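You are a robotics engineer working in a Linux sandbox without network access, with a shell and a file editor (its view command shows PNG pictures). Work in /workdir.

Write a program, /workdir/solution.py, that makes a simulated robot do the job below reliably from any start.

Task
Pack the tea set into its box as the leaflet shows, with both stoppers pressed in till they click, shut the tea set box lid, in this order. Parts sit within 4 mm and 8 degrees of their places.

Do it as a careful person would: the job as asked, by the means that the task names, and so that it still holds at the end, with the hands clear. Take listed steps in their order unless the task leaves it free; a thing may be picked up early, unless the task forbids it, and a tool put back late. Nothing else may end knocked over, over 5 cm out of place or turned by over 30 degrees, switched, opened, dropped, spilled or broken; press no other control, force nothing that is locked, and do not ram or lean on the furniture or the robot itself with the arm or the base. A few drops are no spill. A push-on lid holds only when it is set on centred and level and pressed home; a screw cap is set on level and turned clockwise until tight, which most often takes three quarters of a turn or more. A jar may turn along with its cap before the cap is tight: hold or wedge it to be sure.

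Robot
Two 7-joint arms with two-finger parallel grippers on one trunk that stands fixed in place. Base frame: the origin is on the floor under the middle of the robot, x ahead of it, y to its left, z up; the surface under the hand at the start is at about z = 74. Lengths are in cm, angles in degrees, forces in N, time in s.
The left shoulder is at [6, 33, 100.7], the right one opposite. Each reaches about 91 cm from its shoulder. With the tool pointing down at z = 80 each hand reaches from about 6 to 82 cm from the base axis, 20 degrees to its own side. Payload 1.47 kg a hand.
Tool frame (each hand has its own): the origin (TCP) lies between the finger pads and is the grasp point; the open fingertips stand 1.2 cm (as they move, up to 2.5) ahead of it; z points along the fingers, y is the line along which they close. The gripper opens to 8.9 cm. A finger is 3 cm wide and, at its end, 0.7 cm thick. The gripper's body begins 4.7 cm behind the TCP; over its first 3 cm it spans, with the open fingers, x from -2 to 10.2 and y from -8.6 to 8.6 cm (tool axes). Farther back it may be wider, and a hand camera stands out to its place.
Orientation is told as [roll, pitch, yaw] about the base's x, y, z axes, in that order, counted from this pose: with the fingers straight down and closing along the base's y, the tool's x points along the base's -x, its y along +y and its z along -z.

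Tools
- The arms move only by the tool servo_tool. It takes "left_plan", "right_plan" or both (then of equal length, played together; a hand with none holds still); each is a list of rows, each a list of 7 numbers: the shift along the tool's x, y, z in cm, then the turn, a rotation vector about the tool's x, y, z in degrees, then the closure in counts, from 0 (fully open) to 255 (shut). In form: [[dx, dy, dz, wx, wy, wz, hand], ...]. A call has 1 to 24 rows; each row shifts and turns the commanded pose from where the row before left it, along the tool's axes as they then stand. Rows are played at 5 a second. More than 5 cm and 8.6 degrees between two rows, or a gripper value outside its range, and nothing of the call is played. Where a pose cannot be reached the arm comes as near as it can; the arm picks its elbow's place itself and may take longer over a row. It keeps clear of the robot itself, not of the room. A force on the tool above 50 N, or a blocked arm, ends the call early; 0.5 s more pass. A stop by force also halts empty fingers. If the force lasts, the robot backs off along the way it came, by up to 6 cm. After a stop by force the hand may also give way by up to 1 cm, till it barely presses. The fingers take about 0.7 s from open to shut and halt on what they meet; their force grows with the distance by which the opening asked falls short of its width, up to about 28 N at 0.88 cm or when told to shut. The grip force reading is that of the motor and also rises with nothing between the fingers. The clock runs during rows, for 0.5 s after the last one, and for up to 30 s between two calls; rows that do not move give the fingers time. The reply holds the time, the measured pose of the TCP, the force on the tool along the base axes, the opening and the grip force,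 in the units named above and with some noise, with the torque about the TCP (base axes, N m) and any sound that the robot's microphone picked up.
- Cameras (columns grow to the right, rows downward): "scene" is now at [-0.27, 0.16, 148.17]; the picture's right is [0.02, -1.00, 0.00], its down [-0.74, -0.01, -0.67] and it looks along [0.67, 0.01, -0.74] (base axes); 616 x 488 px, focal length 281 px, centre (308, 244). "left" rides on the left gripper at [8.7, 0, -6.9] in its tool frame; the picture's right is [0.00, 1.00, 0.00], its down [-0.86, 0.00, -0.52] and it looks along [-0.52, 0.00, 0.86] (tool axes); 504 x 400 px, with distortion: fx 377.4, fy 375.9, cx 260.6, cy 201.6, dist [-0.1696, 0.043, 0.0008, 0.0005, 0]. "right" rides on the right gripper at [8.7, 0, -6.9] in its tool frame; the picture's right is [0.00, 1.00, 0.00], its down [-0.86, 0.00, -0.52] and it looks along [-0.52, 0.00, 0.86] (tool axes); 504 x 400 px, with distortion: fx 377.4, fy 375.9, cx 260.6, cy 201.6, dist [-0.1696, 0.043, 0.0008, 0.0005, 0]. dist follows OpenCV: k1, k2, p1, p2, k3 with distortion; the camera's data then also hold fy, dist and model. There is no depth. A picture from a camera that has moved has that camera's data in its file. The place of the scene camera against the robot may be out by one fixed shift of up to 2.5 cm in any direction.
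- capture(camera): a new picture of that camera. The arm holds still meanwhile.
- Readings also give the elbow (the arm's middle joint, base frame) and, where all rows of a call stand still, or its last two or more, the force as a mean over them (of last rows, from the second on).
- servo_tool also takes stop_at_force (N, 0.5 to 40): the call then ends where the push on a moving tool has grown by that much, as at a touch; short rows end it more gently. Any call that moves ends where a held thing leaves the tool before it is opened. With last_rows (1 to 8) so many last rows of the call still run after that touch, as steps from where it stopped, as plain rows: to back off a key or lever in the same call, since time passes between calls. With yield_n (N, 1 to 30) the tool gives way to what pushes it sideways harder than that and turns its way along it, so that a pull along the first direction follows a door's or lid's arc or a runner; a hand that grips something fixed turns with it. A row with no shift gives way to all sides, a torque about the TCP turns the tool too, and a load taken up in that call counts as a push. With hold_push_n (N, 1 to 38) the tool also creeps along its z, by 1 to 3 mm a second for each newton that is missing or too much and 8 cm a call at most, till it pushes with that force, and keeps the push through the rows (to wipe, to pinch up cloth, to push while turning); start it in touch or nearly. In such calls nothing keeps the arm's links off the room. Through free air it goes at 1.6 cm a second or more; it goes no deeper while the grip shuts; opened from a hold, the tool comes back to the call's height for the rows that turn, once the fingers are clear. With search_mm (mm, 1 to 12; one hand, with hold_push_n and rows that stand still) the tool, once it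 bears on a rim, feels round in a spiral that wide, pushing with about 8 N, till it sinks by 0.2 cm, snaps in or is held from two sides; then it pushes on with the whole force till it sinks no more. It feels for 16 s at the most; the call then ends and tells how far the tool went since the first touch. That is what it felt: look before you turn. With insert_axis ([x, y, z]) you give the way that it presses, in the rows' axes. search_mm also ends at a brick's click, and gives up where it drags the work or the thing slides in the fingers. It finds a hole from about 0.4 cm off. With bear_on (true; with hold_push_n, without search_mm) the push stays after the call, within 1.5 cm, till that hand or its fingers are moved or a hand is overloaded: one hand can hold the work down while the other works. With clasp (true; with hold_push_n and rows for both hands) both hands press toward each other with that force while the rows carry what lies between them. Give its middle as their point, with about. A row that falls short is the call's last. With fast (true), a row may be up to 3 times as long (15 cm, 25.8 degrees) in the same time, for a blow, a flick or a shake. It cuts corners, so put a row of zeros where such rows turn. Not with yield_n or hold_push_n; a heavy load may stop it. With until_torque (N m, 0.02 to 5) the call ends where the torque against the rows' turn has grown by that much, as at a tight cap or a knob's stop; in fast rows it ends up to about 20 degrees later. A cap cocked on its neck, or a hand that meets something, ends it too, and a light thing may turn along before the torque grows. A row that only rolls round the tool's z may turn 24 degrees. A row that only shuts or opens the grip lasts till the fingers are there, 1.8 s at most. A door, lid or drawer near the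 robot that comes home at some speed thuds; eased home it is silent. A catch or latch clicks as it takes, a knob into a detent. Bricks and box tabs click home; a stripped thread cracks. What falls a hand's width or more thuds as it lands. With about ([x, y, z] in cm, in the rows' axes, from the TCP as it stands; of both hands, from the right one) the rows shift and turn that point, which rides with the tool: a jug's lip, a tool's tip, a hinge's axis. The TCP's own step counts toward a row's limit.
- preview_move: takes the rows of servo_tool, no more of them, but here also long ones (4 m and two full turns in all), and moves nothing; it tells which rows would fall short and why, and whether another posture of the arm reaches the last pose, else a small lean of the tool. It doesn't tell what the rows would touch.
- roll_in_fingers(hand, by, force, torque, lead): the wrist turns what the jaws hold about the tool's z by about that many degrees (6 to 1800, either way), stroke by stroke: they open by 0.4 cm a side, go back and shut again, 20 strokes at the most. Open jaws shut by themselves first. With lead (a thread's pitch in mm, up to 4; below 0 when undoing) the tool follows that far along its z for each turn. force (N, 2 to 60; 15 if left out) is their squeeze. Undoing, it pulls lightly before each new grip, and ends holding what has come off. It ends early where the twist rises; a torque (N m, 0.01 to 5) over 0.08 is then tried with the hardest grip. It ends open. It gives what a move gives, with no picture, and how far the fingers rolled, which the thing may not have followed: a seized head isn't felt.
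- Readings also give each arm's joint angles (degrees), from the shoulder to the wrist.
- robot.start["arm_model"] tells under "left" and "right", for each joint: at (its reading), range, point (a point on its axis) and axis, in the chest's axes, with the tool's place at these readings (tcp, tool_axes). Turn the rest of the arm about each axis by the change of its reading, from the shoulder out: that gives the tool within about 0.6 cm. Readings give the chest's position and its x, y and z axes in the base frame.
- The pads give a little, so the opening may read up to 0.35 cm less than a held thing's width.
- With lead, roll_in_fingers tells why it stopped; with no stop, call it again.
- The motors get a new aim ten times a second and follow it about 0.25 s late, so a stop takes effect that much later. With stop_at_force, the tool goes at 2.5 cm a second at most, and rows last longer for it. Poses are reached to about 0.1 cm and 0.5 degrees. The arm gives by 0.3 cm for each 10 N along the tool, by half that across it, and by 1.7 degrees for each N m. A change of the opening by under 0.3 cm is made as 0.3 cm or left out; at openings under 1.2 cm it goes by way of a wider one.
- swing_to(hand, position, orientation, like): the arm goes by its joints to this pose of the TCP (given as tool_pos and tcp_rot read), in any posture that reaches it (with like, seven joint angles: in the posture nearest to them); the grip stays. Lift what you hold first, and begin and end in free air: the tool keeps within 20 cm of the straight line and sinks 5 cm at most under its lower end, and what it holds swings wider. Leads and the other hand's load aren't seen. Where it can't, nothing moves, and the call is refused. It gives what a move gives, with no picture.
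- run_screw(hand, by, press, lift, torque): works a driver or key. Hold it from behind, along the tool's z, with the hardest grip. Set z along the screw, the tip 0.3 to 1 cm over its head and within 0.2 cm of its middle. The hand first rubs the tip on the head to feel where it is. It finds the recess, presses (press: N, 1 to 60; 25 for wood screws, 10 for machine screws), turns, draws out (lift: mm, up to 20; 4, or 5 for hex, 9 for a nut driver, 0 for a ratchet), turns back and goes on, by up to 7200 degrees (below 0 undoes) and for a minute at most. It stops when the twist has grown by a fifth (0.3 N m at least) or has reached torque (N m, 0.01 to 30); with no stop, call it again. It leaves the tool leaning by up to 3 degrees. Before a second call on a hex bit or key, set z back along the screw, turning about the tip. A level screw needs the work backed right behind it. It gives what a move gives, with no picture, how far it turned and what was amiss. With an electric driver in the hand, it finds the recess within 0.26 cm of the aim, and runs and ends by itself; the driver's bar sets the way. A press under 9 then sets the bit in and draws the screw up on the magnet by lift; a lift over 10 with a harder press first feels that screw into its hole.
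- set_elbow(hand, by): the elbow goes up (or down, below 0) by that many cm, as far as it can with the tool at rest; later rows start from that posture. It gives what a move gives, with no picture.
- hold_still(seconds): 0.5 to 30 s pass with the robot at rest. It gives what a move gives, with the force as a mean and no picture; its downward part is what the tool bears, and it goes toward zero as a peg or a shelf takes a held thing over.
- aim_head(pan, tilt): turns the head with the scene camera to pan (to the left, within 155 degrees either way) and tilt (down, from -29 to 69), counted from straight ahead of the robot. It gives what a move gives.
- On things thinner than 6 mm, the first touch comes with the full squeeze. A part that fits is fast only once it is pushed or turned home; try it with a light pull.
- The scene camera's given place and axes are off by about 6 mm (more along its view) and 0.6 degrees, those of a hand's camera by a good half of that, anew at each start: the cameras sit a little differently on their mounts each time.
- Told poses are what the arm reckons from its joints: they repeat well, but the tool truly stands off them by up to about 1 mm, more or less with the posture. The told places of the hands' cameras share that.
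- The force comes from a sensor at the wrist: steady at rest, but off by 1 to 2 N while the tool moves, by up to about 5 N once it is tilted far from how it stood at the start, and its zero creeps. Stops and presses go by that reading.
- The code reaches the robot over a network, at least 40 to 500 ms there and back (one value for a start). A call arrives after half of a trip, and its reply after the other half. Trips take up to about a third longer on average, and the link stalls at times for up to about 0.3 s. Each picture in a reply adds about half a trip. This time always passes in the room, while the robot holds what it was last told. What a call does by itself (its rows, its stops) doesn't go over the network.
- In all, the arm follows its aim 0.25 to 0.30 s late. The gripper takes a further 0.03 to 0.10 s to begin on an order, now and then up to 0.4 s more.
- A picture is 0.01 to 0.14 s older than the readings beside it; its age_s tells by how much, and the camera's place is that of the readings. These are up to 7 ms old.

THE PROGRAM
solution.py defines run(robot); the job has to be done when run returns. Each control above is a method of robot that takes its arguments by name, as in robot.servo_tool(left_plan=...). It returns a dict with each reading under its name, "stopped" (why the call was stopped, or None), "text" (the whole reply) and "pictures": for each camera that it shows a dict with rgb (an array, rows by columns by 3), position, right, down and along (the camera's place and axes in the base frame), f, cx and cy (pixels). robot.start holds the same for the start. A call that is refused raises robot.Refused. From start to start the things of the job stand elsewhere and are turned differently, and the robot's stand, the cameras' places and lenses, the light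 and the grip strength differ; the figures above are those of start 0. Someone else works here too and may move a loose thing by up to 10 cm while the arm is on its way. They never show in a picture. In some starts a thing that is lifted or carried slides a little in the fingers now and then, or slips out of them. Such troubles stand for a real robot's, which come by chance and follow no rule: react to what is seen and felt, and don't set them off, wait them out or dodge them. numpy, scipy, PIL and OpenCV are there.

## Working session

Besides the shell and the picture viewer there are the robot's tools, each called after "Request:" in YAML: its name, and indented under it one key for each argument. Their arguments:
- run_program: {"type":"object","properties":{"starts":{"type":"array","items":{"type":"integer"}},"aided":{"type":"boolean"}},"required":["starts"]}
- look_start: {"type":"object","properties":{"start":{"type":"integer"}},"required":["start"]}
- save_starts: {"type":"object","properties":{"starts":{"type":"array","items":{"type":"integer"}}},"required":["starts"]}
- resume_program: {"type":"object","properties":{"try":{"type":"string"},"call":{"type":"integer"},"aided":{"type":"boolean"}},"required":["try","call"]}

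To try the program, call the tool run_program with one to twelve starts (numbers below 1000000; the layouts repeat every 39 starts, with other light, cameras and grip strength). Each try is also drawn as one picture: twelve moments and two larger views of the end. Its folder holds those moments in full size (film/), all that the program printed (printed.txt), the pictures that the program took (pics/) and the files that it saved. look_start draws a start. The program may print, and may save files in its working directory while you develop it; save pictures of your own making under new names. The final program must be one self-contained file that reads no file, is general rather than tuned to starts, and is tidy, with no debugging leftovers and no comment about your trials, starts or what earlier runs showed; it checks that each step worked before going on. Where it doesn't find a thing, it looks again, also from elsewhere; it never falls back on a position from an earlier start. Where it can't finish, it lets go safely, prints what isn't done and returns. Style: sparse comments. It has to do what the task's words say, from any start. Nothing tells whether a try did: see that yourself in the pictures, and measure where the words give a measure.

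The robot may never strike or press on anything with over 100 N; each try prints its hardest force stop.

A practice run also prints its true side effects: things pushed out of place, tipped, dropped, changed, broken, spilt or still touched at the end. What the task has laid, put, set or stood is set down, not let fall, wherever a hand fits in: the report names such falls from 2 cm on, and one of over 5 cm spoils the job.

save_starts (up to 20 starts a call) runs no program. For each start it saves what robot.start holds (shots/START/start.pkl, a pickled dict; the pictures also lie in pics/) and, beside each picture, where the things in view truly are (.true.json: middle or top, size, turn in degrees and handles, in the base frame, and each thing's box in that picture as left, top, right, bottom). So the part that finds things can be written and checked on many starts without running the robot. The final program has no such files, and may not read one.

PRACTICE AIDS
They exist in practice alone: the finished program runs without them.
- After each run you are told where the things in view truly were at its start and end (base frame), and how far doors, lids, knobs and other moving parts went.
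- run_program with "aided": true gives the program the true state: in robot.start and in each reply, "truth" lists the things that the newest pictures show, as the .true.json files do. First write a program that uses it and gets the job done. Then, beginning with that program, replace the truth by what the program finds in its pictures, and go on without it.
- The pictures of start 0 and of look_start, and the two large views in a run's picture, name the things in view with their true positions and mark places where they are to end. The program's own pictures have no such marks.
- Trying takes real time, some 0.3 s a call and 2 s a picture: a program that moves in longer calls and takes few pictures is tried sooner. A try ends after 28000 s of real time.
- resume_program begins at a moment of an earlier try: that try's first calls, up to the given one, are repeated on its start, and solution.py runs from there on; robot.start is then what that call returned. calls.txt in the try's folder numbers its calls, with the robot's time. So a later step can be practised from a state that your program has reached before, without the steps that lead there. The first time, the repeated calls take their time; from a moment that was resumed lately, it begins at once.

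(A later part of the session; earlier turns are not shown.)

View /workdir/dev/m0.png

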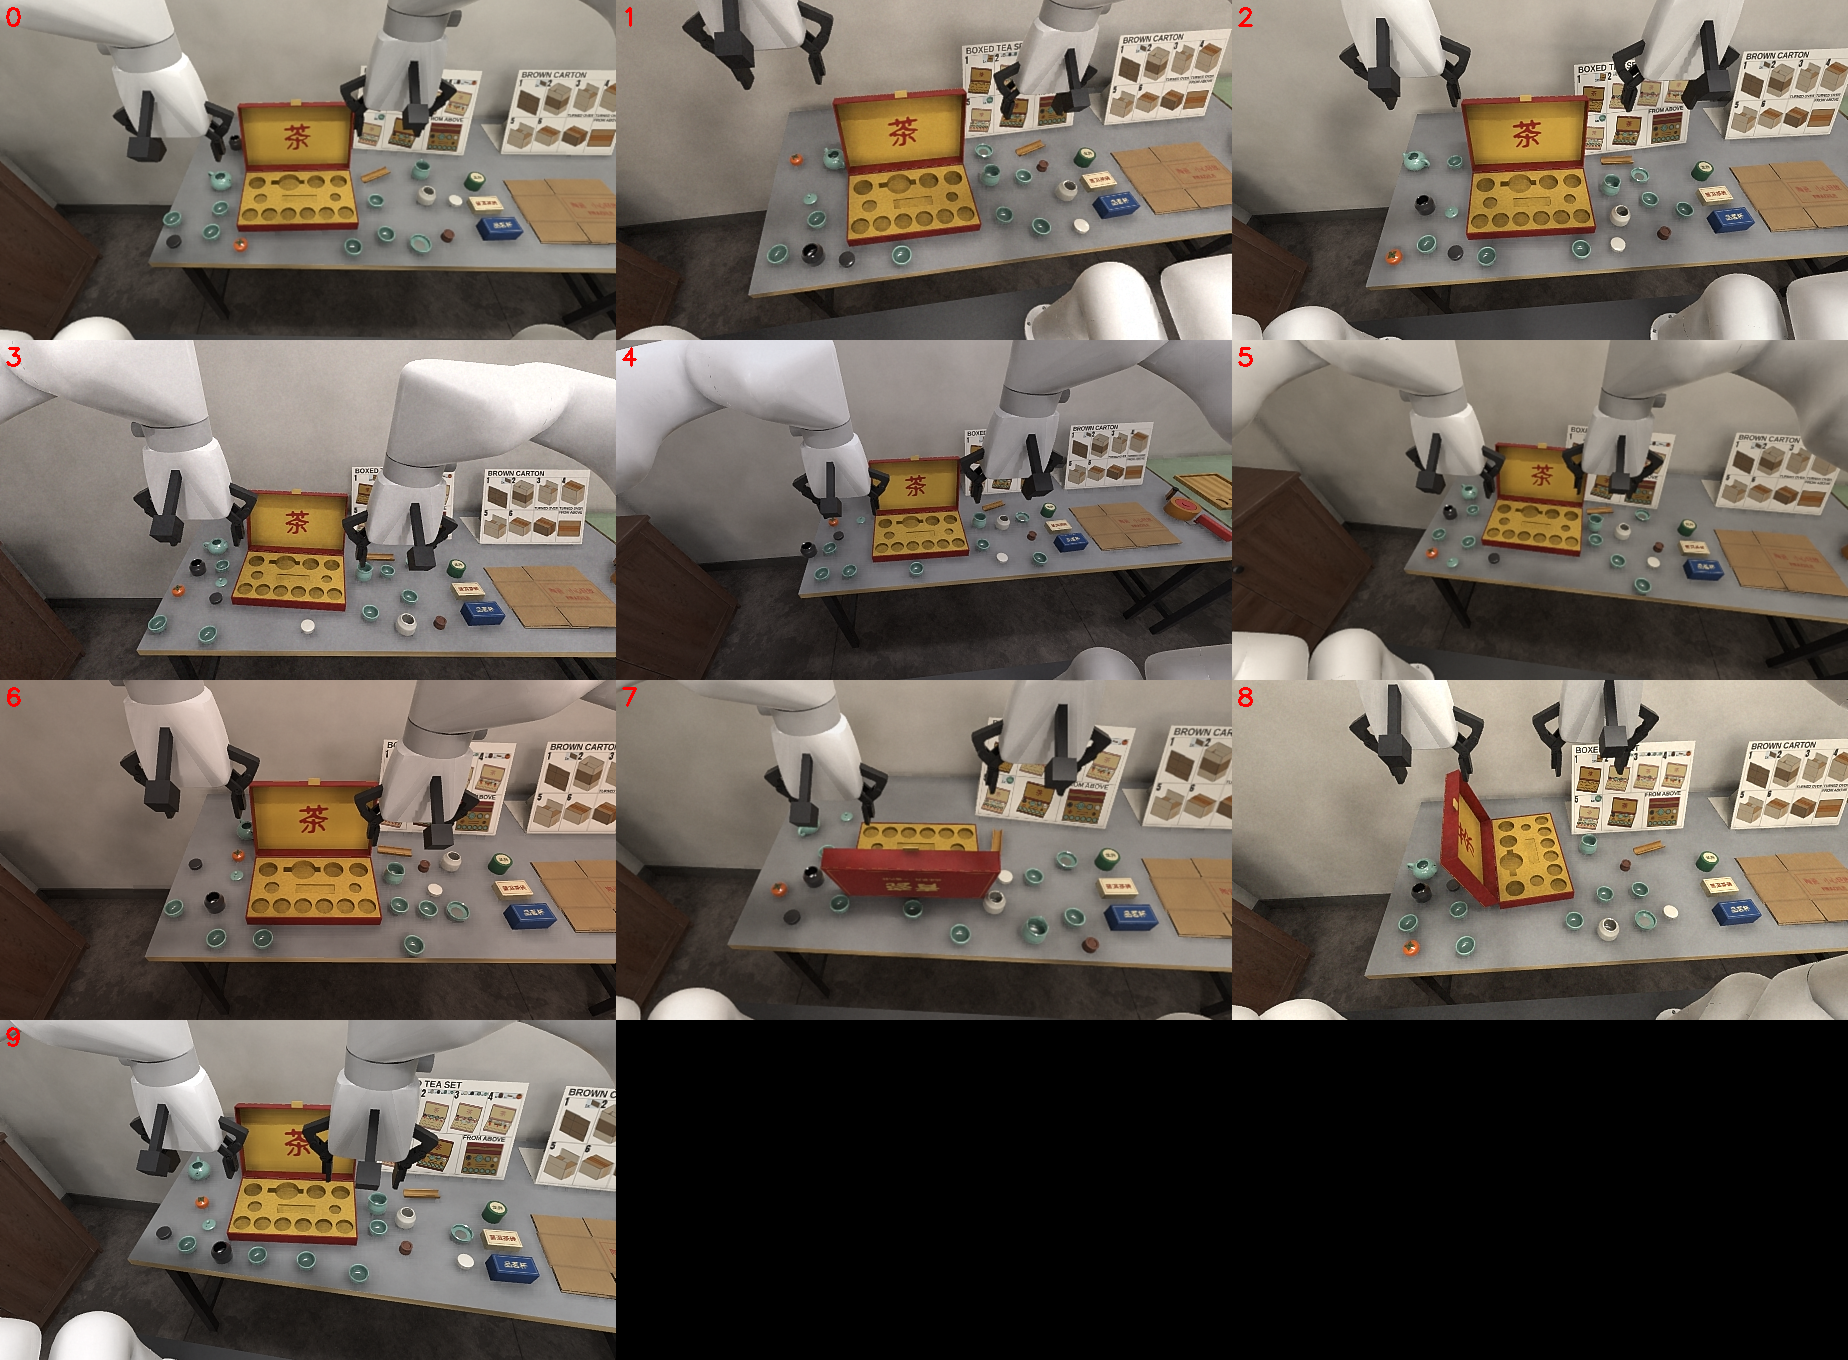

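View /workdir/dev/m1.png

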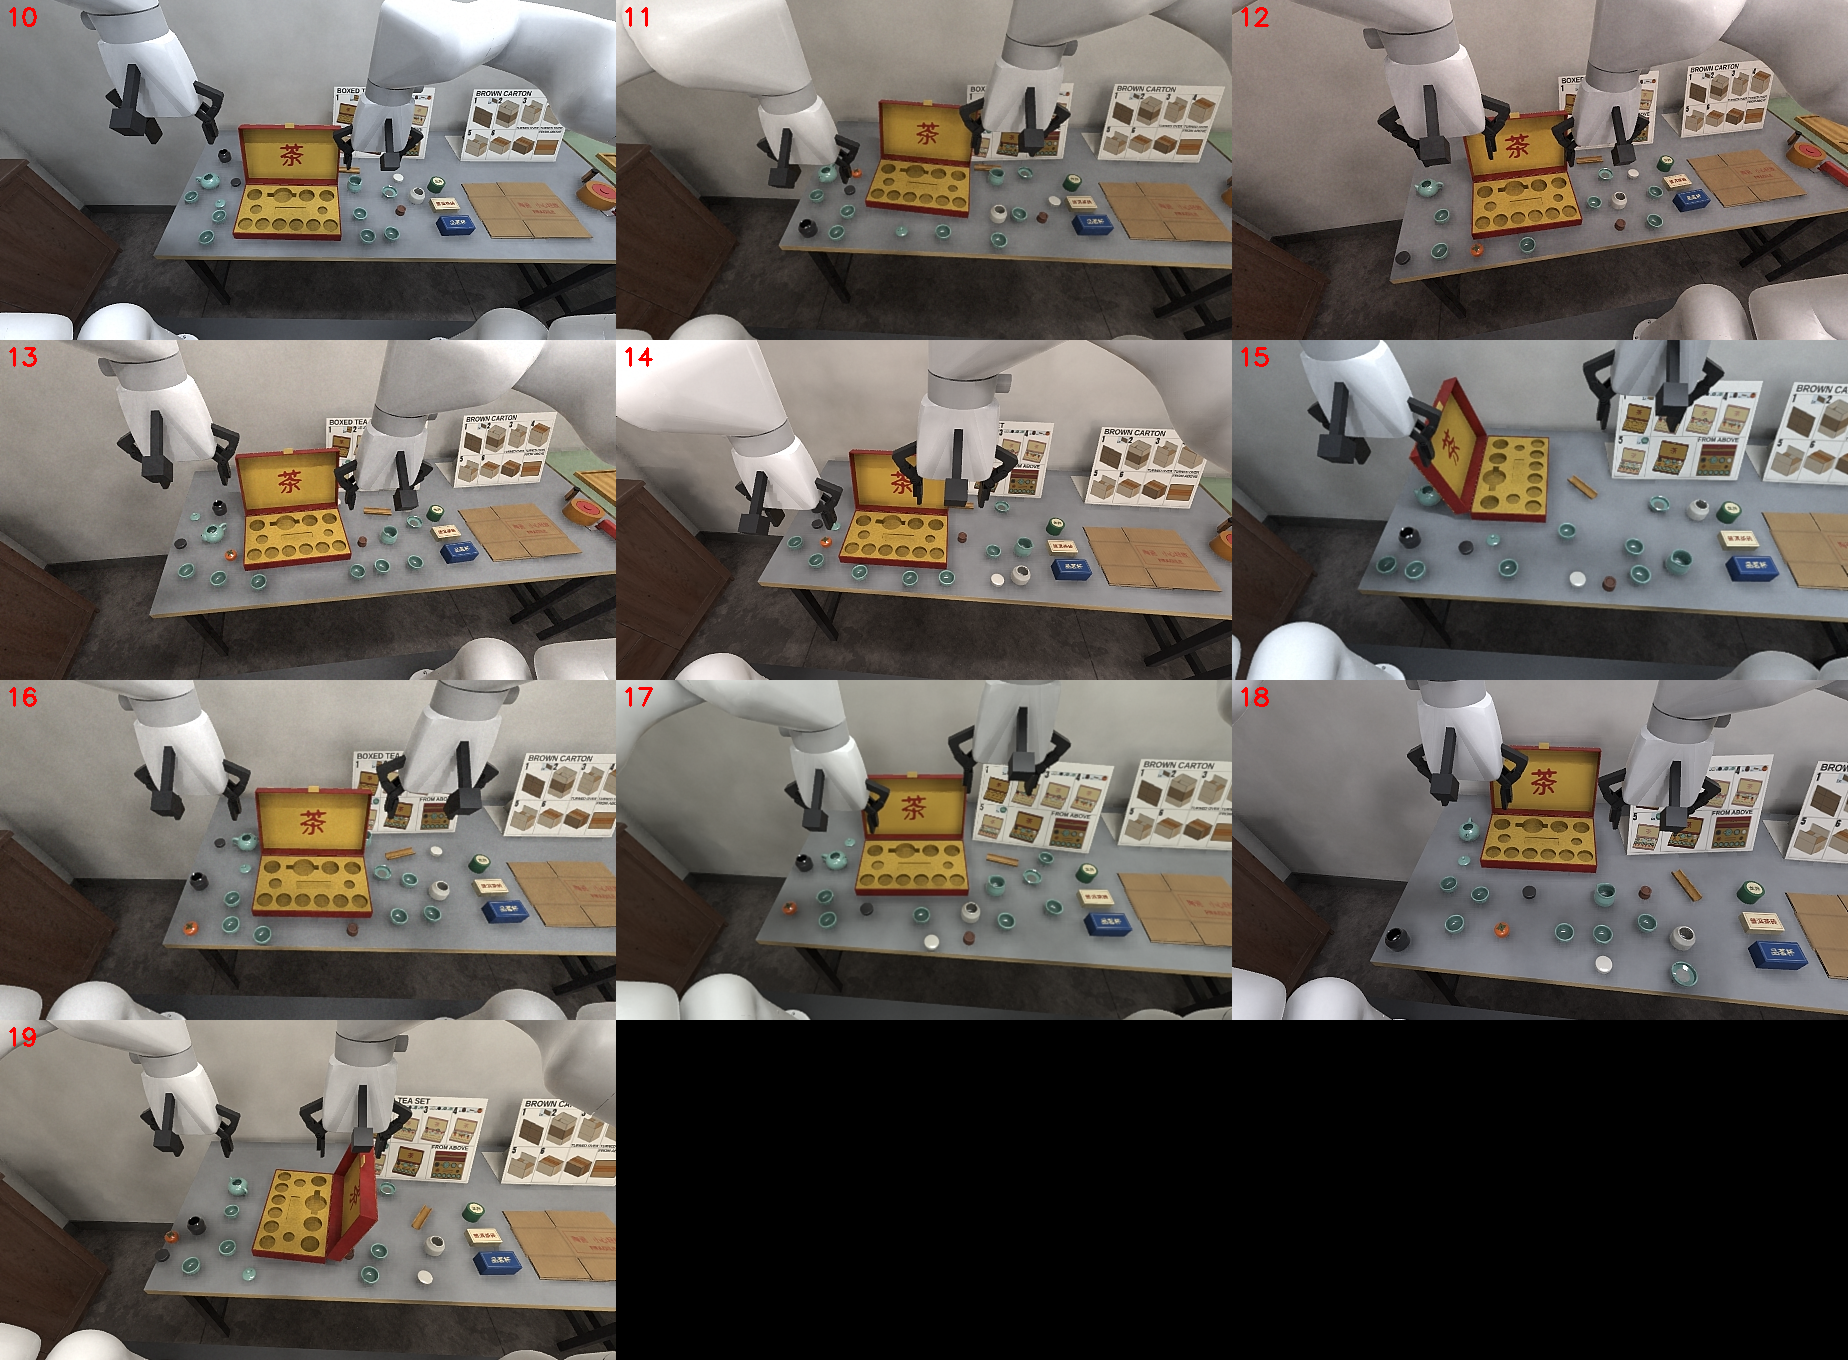

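View /workdir/dev/m2.png

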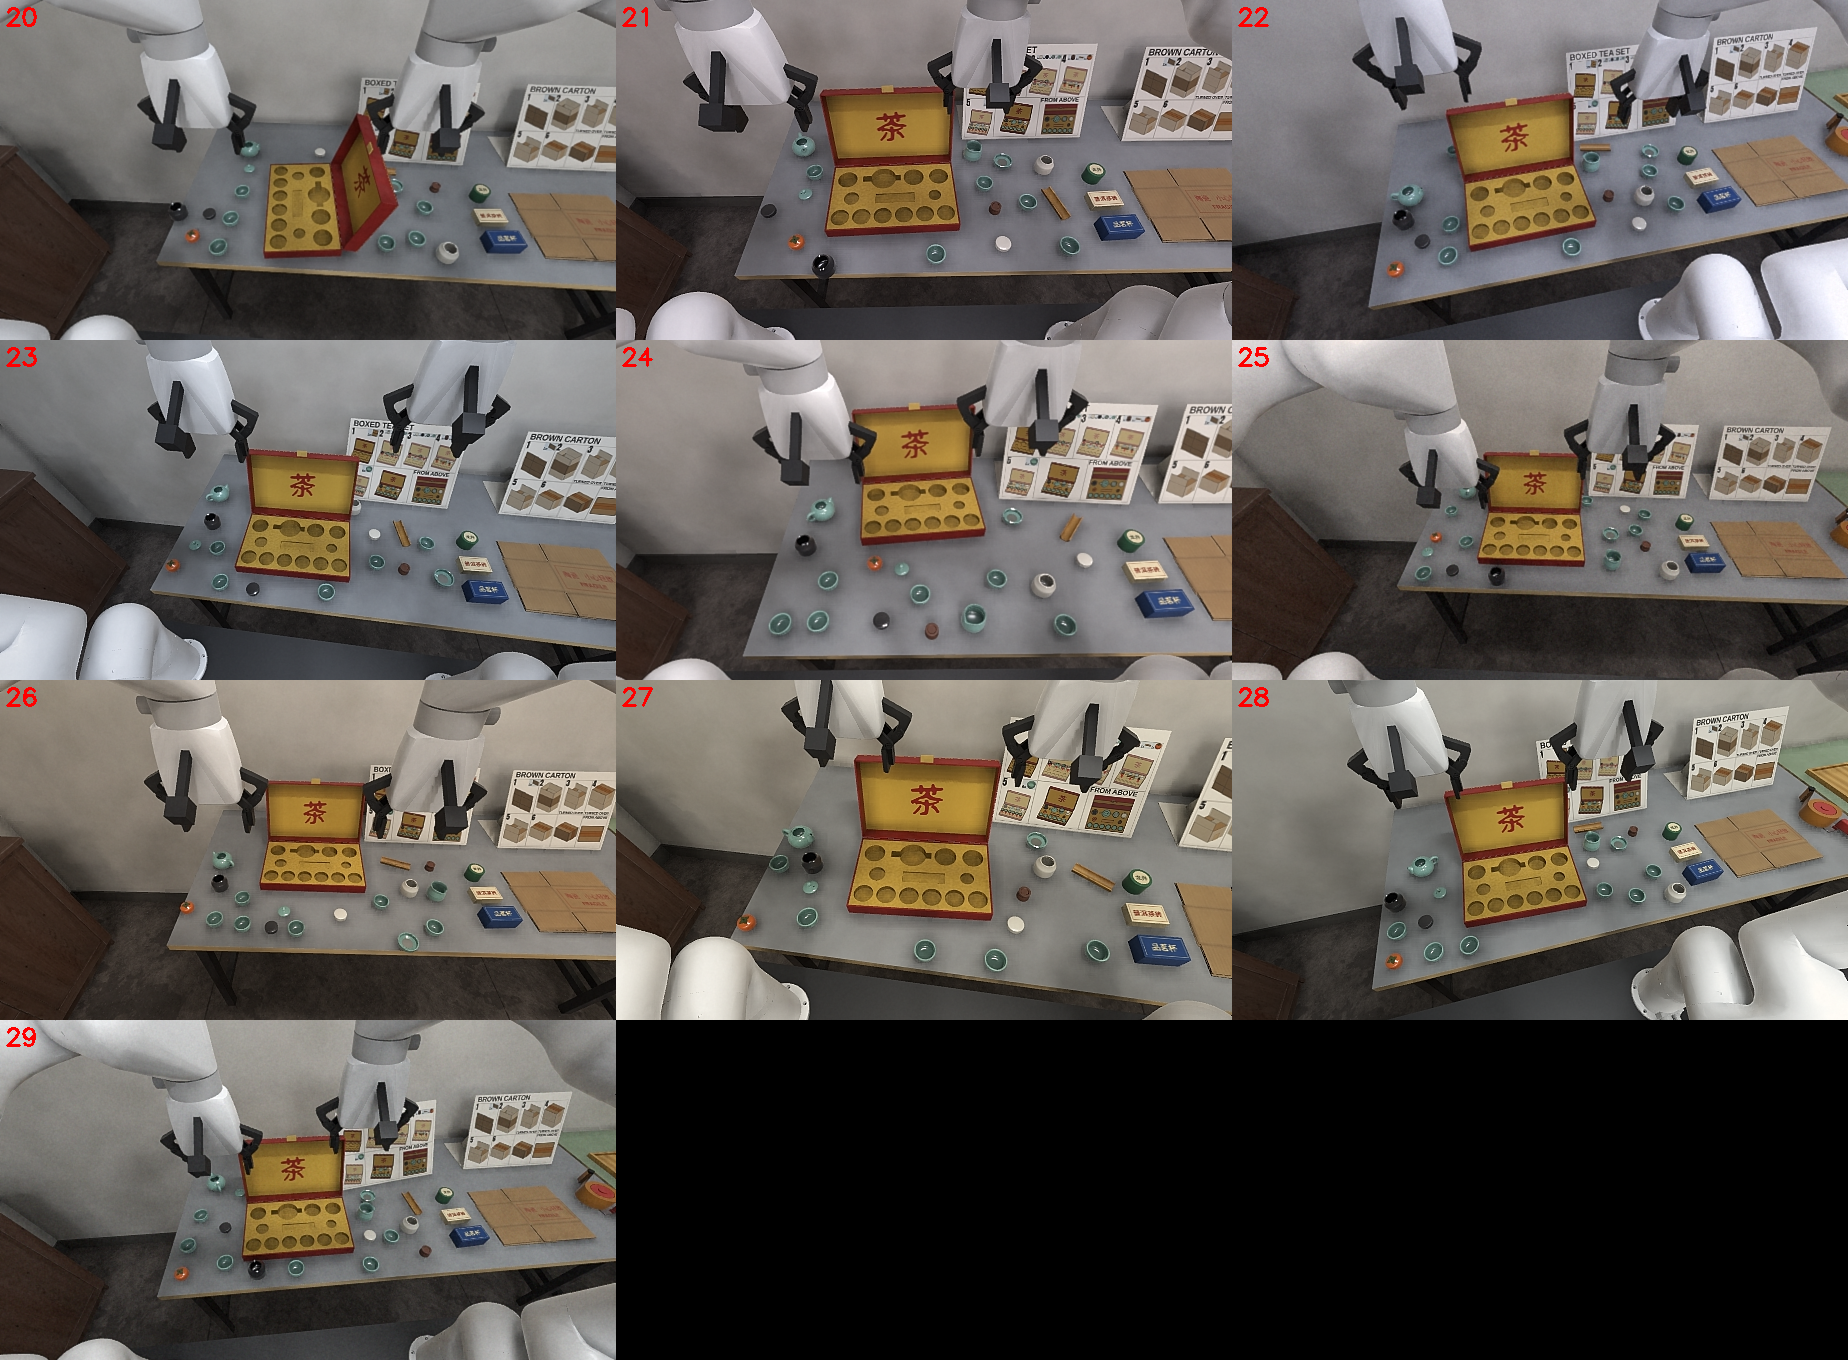

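View /workdir/dev/m3.png

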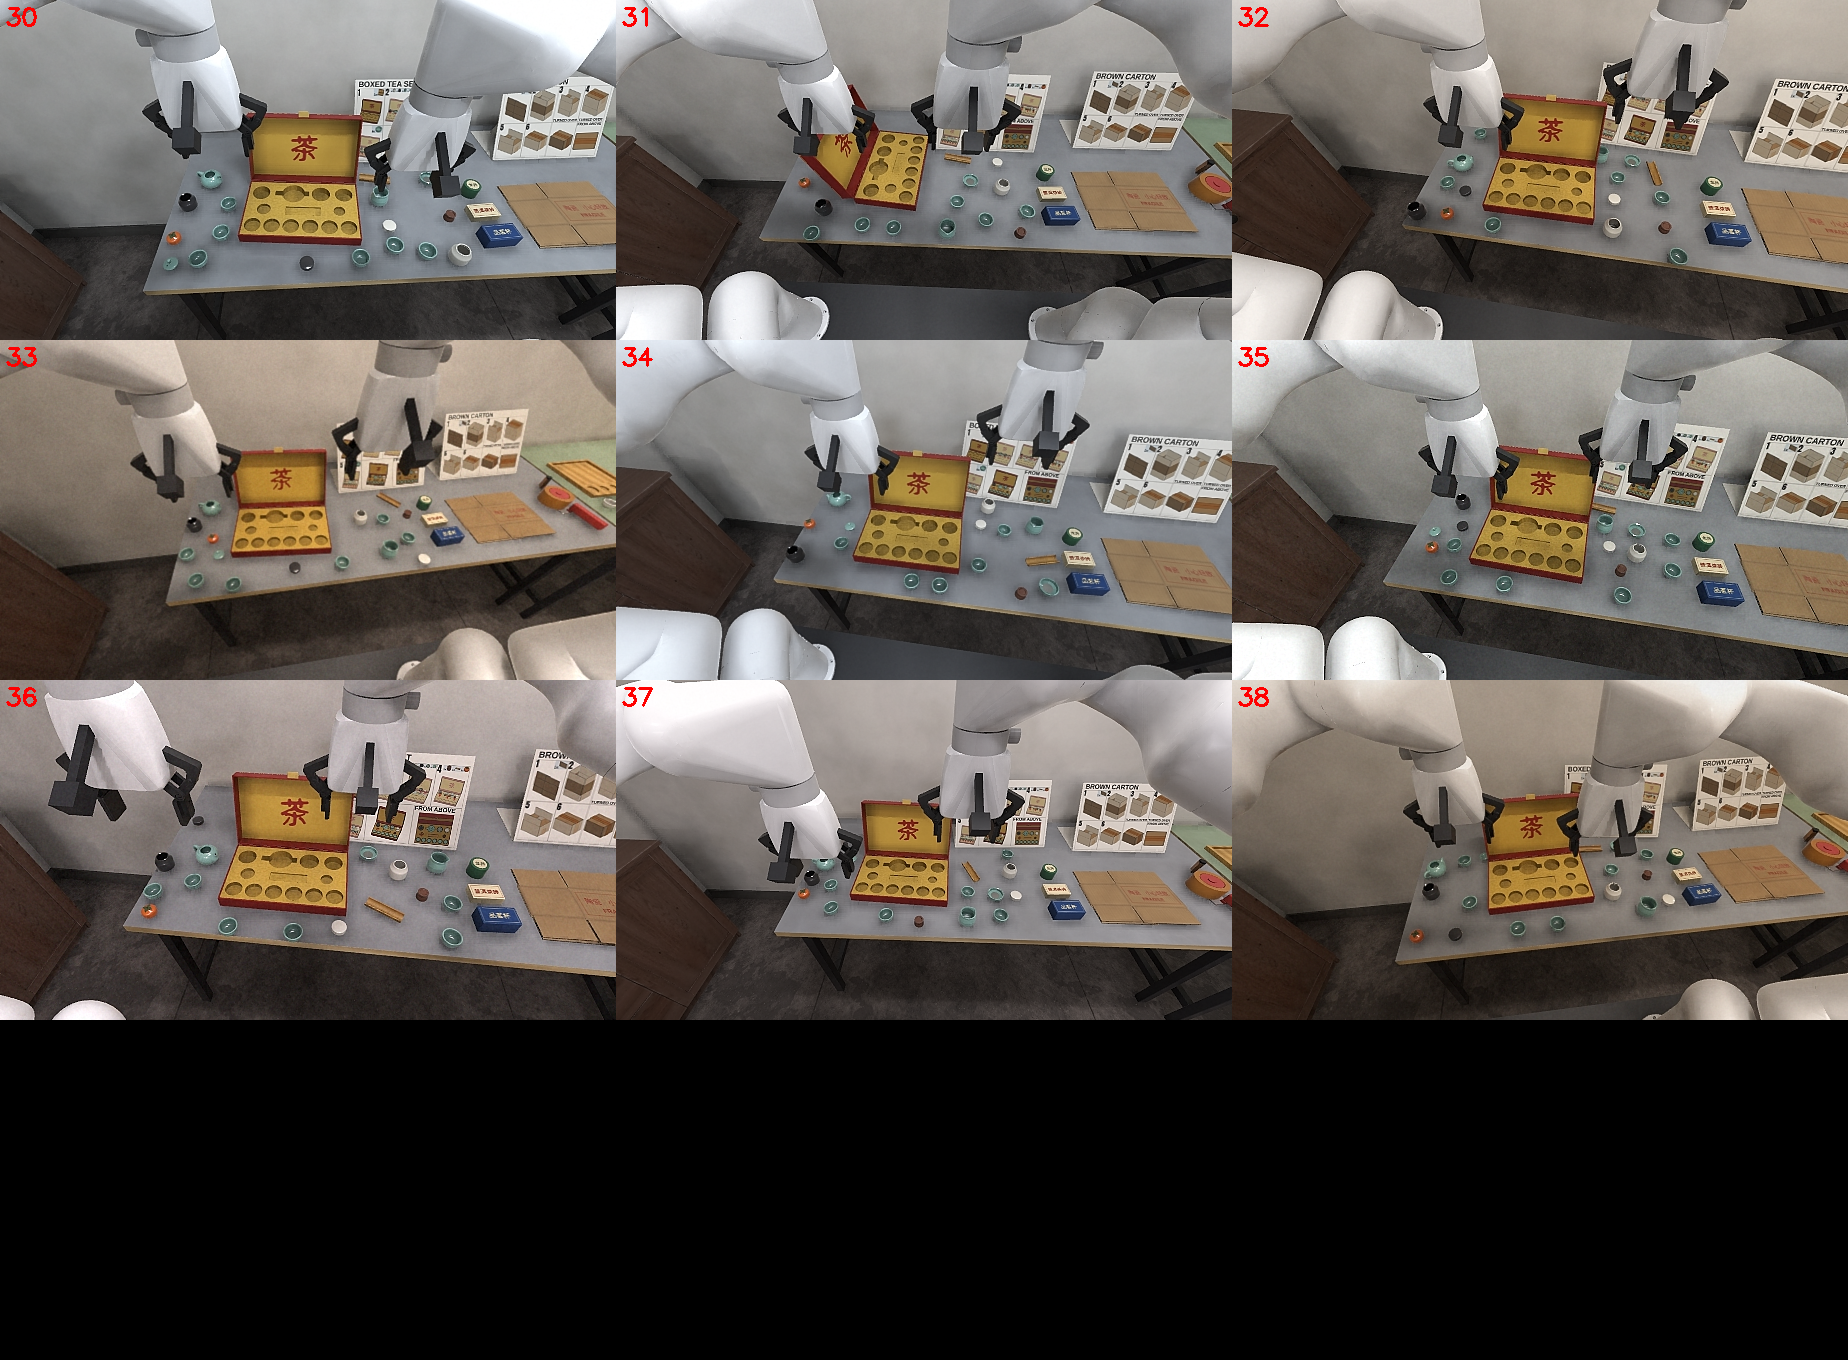

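```bash
cd /workdir; cat > dev/lib0.py <<'E'
import numpy as np, cv2, pickle, time
from scipy.spatial.transform import Rotation as Rot
R0=np.diag([-1.,1,-1])
def rot_of(rpy): return Rot.from_euler('xyz',rpy,degrees=True).as_matrix()@R0
class B:
    def __init__(s,robot):
        s.r=robot; s.st=robot.start; s.grip={'left':0,'right':0}
    def pose(s,h): return np.array(s.st[h+'_tool_pos'],float), rot_of(s.st[h+'_tcp_rot'])
    def rows(s,h,p,R,step=4.5,ang=8.0,grip=None):
        p0,Ra=s.pose(h); p=np.array(p,float)
        rv=Rot.from_matrix(Ra.T@R).as_rotvec(degrees=True)
        n=max(1,int(np.ceil(max(np.linalg.norm(p-p0)/step,np.linalg.norm(rv)/ang))))
        out=[];Rc=Ra
        g=s.grip[h] if grip is None else grip
        for i in range(n):
            out.append([*(Rc.T@(p-p0)/n),*(rv/n),g]); Rc=Rc@Rot.from_rotvec(rv/n,degrees=True).as_matrix()
        s.grip[h]=g
        return [[float(v) for v in r] for r in out]
    def move(s,h,p,R,step=4.5,grip=None,**k):
        rows=s.rows(h,p,R,step,grip=grip)
        for i in range(0,len(rows),24):
            s.st=s.r.servo_tool(**{h+'_plan':rows[i:i+24]},**k)
            if s.st['stopped']: print('STOP',s.st['stopped']);break
        return s.st
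    def cap(s,c):
        s.st2=s.r.capture(camera=c); return s.st2
E
cat dev/lib0.py > solution.py; cat >> solution.py <<'E'
def run(robot):
    b=B(robot)
    print([a for a in dir(robot) if not a.startswith('__')])
    t=time.time()
    r=b.move('right',[45,-30,110],rot_of([0,-20,0]))
    print(time.time()-t, r['text'], list(r['pictures']), list(r))
    t=time.time()
    r=b.cap('right'); print(time.time()-t, r['text'], list(r))
    r=b.move('right',[62,-30,102],rot_of([0,-35,0]))
    r=b.cap('right')
    r=b.move('right',[72,-24,98],rot_of([0,-35,0]))
    r=b.cap('right')
    r=b.move('right',[72,-38,98],rot_of([0,-35,0]))
    r=b.cap('right')
    r=b.move('right',[45,-38,110],rot_of([0,0,0]))
    r=b.move('left',[35,40,115],rot_of([0,0,0]))
    r=b.move('right',[25,-38,115],rot_of([0,0,0]))
    r=b.cap('scene')
    print(r['text'])
    print(r.get('truth'))
    r=robot.preview_move(left_plan=[[-50,0,35,0,0,0,0],[-10,0,0,0,0,0,0]])
    print(r)
E
```

```text
(no output)
```

Request:
run_program:
  starts: [0]
  aided: true

```text
start 0: the program ran to its end; ended at 17 s after 13 calls; force stops 0; side effects: none; picture: runs/004_start0/film.png
truly, at the start (base frame, cm): tea set box middle [56.5, 5.6, 75.8], turned -88.0 degrees; celadon pot middle [64.1, 32.8, 76.4], turned -117.0 degrees; celadon pitcher middle [69.2, -37.2, 76.6], turned 175.0 degrees; celadon strainer middle [40.4, -30.1, 75.2], turned 56.0 degrees; small caddy middle [83.7, 30.9, 76.5], turned 15.0 degrees; small caddy middle [57.8, -36.2, 76.5], turned 163.0 degrees; celadon cup middle [47.7, 43.6, 75.5], turned 175.0 degrees; celadon cup middle [52.0, 29.8, 75.5], turned -87.0 degrees; celadon cup middle [43.2, 30.6, 75.5], turned 148.0 degrees; celadon cup middle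 [38.8, -10.7, 75.5], turned 126.0 degrees; celadon cup middle [55.6, -19.6, 75.5], turned 71.0 degrees; celadon cup middle [43.1, -20.7, 75.5], turned -48.0 degrees; clay tea pet middle [39.6, 21.5, 75.4], turned 4.0 degrees; clay lid rest middle [43.4, -39.1, 75.3], turned -105.0 degrees; bamboo scoop middle [68.6, -21.6, 74.7], turned -62.0 degrees; caddy stopper middle [40.4, 41.1, 75.1], turned 120.0 degrees
truly, at the end (base frame, cm): tea set box middle [56.5, 5.6, 75.8], turned -88.0 degrees; celadon pot middle [64.1, 32.8, 76.4], turned -117.0 degrees; celadon pitcher middle [69.2, -37.2, 76.6], turned 175.0 degrees; celadon strainer middle [40.4, -30.1, 75.2], turned 56.0 degrees; small caddy middle [83.7, 30.9, 76.5], turned 15.0 degrees; small caddy middle [57.8, -36.2, 76.5], turned 163.0 degrees; celadon cup middle [47.7, 43.6, 75.5], turned 175.0 degrees; celadon cup middle [52.0, 29.8, 75.5], turned -87.0 degrees; celadon cup middle [43.2, 30.6, 75.5], turned 148.0 degrees; celadon cup middle [38.8, -10.7, 75.5], turned 126.0 degrees; celadon cup middle [55.6, -19.6, 75.5], turned 71.0 degrees; celadon cup middle [43.1, -20.7, 75.5], turned -48.0 degrees; clay tea pet middle [39.6, 21.5, 75.4], turned 4.0 degrees; clay lid rest middle [43.4, -39.1, 75.3], turned -105.0 degrees; bamboo scoop middle [68.6, -21.6, 74.7], turned -62.0 degrees; caddy stopper middle [40.4, 41.1, 75.1], turned 120.0 degrees
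end (1 is at the shoulder); short by 9.2 cm and 0.0 degrees; no clear posture reaches the last pose from here)', 'left hand would fall short': 'row 1, 2 (row 1: joint 7 at its end (1 is at the shoulder); short by 9.2 cm and 0.0 degrees; no clear posture reaches the last pose from here)', 'truth': [{'name': 'tea set box', 'centre': [56.5, 5.6, 75.8], 'size': [36.4, 22.4, 3.7], 'yaw': -88.0, 'tilt': 0, 'foot_top_z': [74.0, 77.7]}, {'name': 'celadon pot', 'centre': [64.1, 32.8, 76.4], 'size': [10.3, 7.2, 4.8], 'yaw': -117.0, 'tilt': 0, 'foot_top_z': [74.0, 78.8], 'handles': [[66.2, 36.9, 76.9]]}, {'name': 'celadon pitcher', 'centre': [69.2, -37.2, 76.6], 'size': [5.8, 5.8, 5.2], 'yaw': 175.0, 'tilt': 0, 'foot_top_z': [74.0, 79.2]}, {'name': 'celadon strainer', 'centre': [40.4, -30.1, 75.2], 'size': [5.9, 5.9, 2.4], 'yaw': 56.0, 'tilt': 0, 'foot_top_z': [74.0, 76.4]}, {'name': 'small caddy', 'centre': [83.7, 30.9, 76.5], 'size': [5.5, 5.5, 5.0], 'yaw': 15.0, 'tilt': 0, 'foot_top_z': [74.0, 79.0]}, {'name': 'small caddy', 'centre': [57.8, -36.2, 76.5], 'size': [5.5, 5.5, 5.0], 'yaw': 163.0, 'tilt': 0, 'foot_top_z': [74.0, 79.0]}, {'name': 'celadon cup', 'centre': [47.7, 43.6, 75.5], 'size': [5.1, 5.1, 2.9], 'yaw': 175.0, 'tilt': 0, 'foot_top_z': [74.0, 76.9]}, {'name': 'celadon cup', 'centre': [52.0, 29.8, 75.5], 'size': [5.1, 5.1, 2.9], 'yaw': -87.0, 'tilt': 0, 'foot_top_z': [74.0, 76.9]}, {'name': 'celadon cup', 'centre': [43.2, 30.6, 75.5], 'size': [5.1, 5.1, 2.9], 'yaw': 148.0, 'tilt': 0, 'foot_top_z': [74.0, 76.9]}, {'name': 'celadon cup', 'centre': [38.8, -10.7, 75.5], 'size': [5.1, 5.1, 2.9], 'yaw': 126.0, 'tilt': 0, 'foot_top_z': [74.0, 76.9]}, {'name': 'celadon cup', 'centre': [55.6, -19.6, 75.5], 'size': [5.1, 5.1, 2.9], 'yaw': 71.0, 'tilt': 0, 'foot_top_z': [74.0,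 76.9]}, {'name': 'celadon cup', 'centre': [43.1, -20.7, 75.5], 'size': [5.1, 5.1, 2.9], 'yaw': -48.0, 'tilt': 0, 'foot_top_z': [74.0, 76.9]}, {'name': 'clay tea pet', 'centre': [39.6, 21.5, 75.4], 'size': [4.1, 4.1, 2.8], 'yaw': 4.0, 'tilt': 0, 'foot_top_z': [74.0, 76.8]}, {'name': 'clay lid rest', 'centre': [43.4, -39.1, 75.3], 'size': [3.4, 3.4, 2.6], 'yaw': -105.0, 'tilt': 0, 'foot_top_z': [74.0, 76.6]}, {'name': 'bamboo scoop', 'centre': [68.6, -21.6, 74.7], 'size': [11.0, 3.0, 1.5], 'yaw': -62.0, 'tilt': 0, 'foot_top_z': [74.0, 75.5]}, {'name': 'caddy stopper', 'centre': [40.4, 41.1, 75.1], 'size': [4.1, 4.1, 2.2], 'yaw': 120.0, 'tilt': 0, 'foot_top_z': [74.0, 76.2]}], 'pictures': {}}
```

```bash
cd /workdir/runs/004_start0; ls -R . | head -60; cat calls.txt; cut -c1-1500 printed.txt | head -80
```

```text
.:
calls.txt
film
film.png
pics
printed.txt
solution.py

./film:
00_0s.png
01_0s.png
02_6s.png
03_6s.png
04_6s.png
05_11s.png
06_11s.png
07_16s.png
08_16s.png
09_16s.png
10_17s.png
11_17s.png

./pics:
000_left.json
000_left.png
000_right.json
000_right.png
000_scene.json
000_scene.png
002_right.json
002_right.png
004_right.json
004_right.png
007_right.json
007_right.png
009_right.json
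009_right.png
014_scene.json
014_scene.png
1 1.9 s servo_tool
2 2.1 s capture
3 4.2 s servo_tool
4 4.5 s capture
5 6.0 s servo_tool
6 6.3 s capture
7 8.8 s servo_tool
8 9.1 s capture
9 11.4 s servo_tool
10 13.2 s servo_tool
11 15.8 s servo_tool
12 16.1 s capture
13 16.4 s preview_move
['Refused', '_answer', '_n', 'start']
0.9380667209625244 clock: 1.9
left_tool_pos: [32.89, 21.27, 117.0]
left_tcp_rot: [0.0, 0.0, 0.0]
left_wrist_force: [0.0, -0.2, 0.1]
left_moment: [0.04, -0.01, 0.0]
left_opening: 8.88
left_grip_force: 0.0
left_joint angles: [68.9, -37.6, -26.2, 111.3, -16.0, 102.9, -136.1]
left_elbow: [3.09, 47.02, 126.8]
right_tool_pos: [44.96, -30.0, 110.0]
right_tcp_rot: [0.2, -19.9, 0.1]
right_wrist_force: [0.5, -0.4, 0.1]
right_moment: [0.05, 0.09, 0.04]
right_opening: 8.88
right_grip_force: 0.1
right_joint angles: [40.4, -37.4, -25.5, 130.7, -22.8, 65.6, -156.9]
right_elbow: [-3.21, -43.79, 126.89]
right joints allow a turn about the tool's z of: [360.0, -50.0]
chest position: [0.0, 0.0, 100.7]
chest axes: [[1.0, -0.0001, 0.0], [0.0001, 1.0, -0.0001], [0.0, 0.0001, 1.0]]
head pan, tilt: [0.9, 48.2] [] ['stopped', 'text', 'clock', 'left_tool_pos', 'left_tcp_rot', 'left_wrist_force', 'left_moment', 'left_opening', 'left_grip_force', 'left_joint angles', 'left_elbow', 'right_tool_pos', 'right_tcp_rot', 'right_wrist_force', 'right_moment', 'right_opening', 'right_grip_force', 'right_joint angles', 'right_elbow', "right joints allow a turn about the tool's z of", 'chest position', 'chest axes', 'head pan, tilt', 'truth', 'pictures']
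0.766503095626831 taken ['stopped', 'text', 'taken', 'truth', 'pictures']
taken
[{'name': 'tea set box', 'centre': [56.5, 5.6, 75.8], 'size': [36.4, 22.4, 3.7], 'yaw': -88.0, 'tilt': 0, 'foot_top_z': [74.0, 77.7]}, {'name': 'celadon pot', 'centre': [64.1, 32.8, 76.4], 'size': [10.3, 7.2, 4.8], 'yaw': -117.0, 'tilt': 0, 'foot_top_z': [74.0, 78.8], 'handles': [[66.2, 36.9, 76.9]]}, {'name': 'celadon pitcher', 'centre': [69.2, -37.2, 76.6], 'size': [5.8, 5.8, 5.2], 'yaw': 175.0, 'tilt': 0, 'foot_top_z': [74.0, 79.2]}, {'name': 'celadon strainer', 'centre': [40.4, -30.1, 75.2], 'size': [5.9, 5.9, 2.4], 'yaw': 56.0, 'tilt': 0, 'foot_top_z': [74.0, 76.4]}, {'name': 'small caddy', 'centre': [83.7, 30.9, 76.5], 'size': [5.5, 5.5, 5.0], 'yaw': 15.0, 'tilt': 0, 'foot_top_z': [74.0, 79.0]}, {'name': 'small caddy', 'centre': [57.8, -36.2, 76.5], 'size': [5.5, 5.5, 5.0], 'yaw': 163.0, 'tilt': 0, 'foot_top_z': [74.0, 79.0]}, {'name': 'celadon cup', 'centre': [47.7, 43.6, 75.5], 'size': [5.1, 5.1, 2.9], 'yaw': 175.0, 'tilt': 0, 'foot_top_z': [74.0, 76.9]}, {'name': 'celadon cup', 'centre': [52.0, 29.8, 75.5], 'size': [5.1, 5.1, 2.9], 'yaw': -87.0, 'tilt': 0, 'foot_top_z': [74.0, 76.9]}, {'name': 'celadon cup', 'centre': [43.2, 30.6, 75.5], 'size': [5.1, 5.1, 2.9], 'yaw': 148.0, 'tilt': 0, 'foot_top_z': [74.0, 76.9]}, {'name': 'celadon cup', 'centre': [38.8, -10.7, 75.5], 'size': [5.1, 5.1, 2.9], 'yaw': 126.0, 'tilt': 0, 'foot_top_z': [74.0, 76.9]}, {'name': 'celadon cup', 'centre': [55.6, -19.6, 75.5], 'size': [5.1, 5.1, 2.9], 'yaw': 71.0, 'tilt': 0, 'foot_top_z': [74.
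{'stopped': None, 'text': 'left hand would fall short: row 1, 2 (row 1: joint 7 at its end (1 is at the shoulder); short by 9.2 cm and 0.0 degrees; no clear posture reaches the last pose from here)', 'left hand would fall short': 'row 1, 2 (row 1: joint 7 at its end (1 is at the shoulder); short by 9.2 cm and 0.0 degrees; no clear posture reaches the last pose from here)', 'truth': [{'name': 'tea set box', 'centre': [56.5, 5.6, 75.8], 'size': [36.4, 22.4, 3.7], 'yaw': -88.0, 'tilt': 0, 'foot_top_z': [74.0, 77.7]}, {'name': 'celadon pot', 'centre': [64.1, 32.8, 76.4], 'size': [10.3, 7.2, 4.8], 'yaw': -117.0, 'tilt': 0, 'foot_top_z': [74.0, 78.8], 'handles': [[66.2, 36.9, 76.9]]}, {'name': 'celadon pitcher', 'centre': [69.2, -37.2, 76.6], 'size': [5.8, 5.8, 5.2], 'yaw': 175.0, 'tilt': 0, 'foot_top_z': [74.0, 79.2]}, {'name': 'celadon strainer', 'centre': [40.4, -30.1, 75.2], 'size': [5.9, 5.9, 2.4], 'yaw': 56.0, 'tilt': 0, 'foot_top_z': [74.0, 76.4]}, {'name': 'small caddy', 'centre': [83.7, 30.9, 76.5], 'size': [5.5, 5.5, 5.0], 'yaw': 15.0, 'tilt': 0, 'foot_top_z': [74.0, 79.0]}, {'name': 'small caddy', 'centre': [57.8, -36.2, 76.5], 'size': [5.5, 5.5, 5.0], 'yaw': 163.0, 'tilt': 0, 'foot_top_z': [74.0, 79.0]}, {'name': 'celadon cup', 'centre': [47.7, 43.6, 75.5], 'size': [5.1, 5.1, 2.9], 'yaw': 175.0, 'tilt': 0, 'foot_top_z': [74.0, 76.9]}, {'name': 'celadon cup', 'centre': [52.0, 29.8, 75.5], 'size': [5.1, 5.1, 2.9], 'yaw': -87.0, 'tilt': 0, 'foot_top_z': [74.0, 76.9]}, {'na
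```

View /workdir/runs/004_start0/film.png

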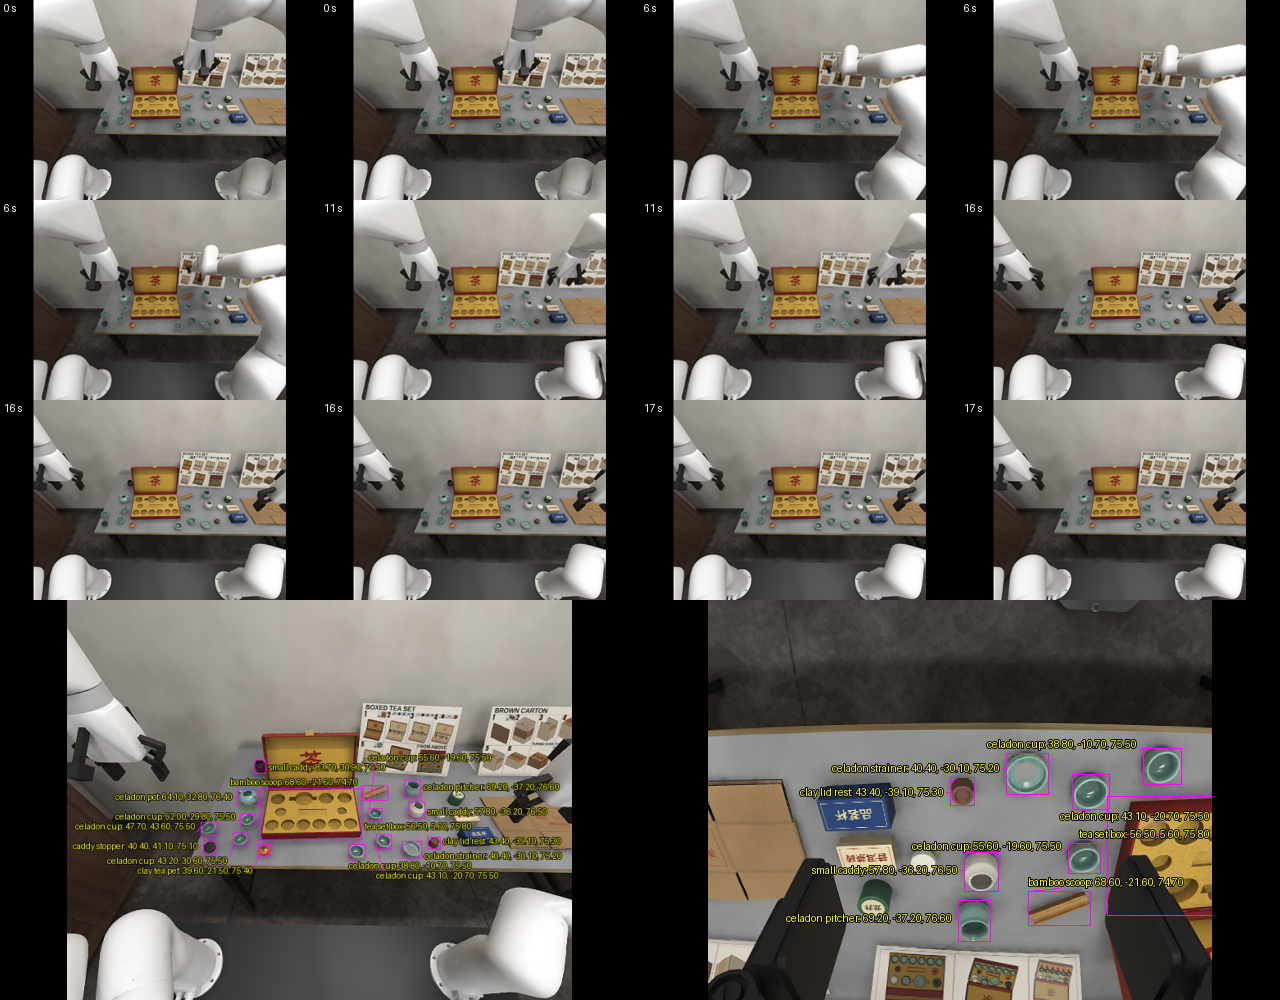

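```bash
cd /workdir/runs/004_start0/pics; python3 -c "
import cv2,numpy as np
ims=[cv2.resize(cv2.imread(f'{n}_right.png')[::-1,::-1],None,fx=2,fy=2,interpolation=cv2.INTER_CUBIC) for n in ('002','004','007','009')]
cv2.imwrite('/workdir/dev/v.png',np.vstack([np.hstack(ims[:2]),np.hstack(ims[2:])]))"
```

```text
(no output)
```

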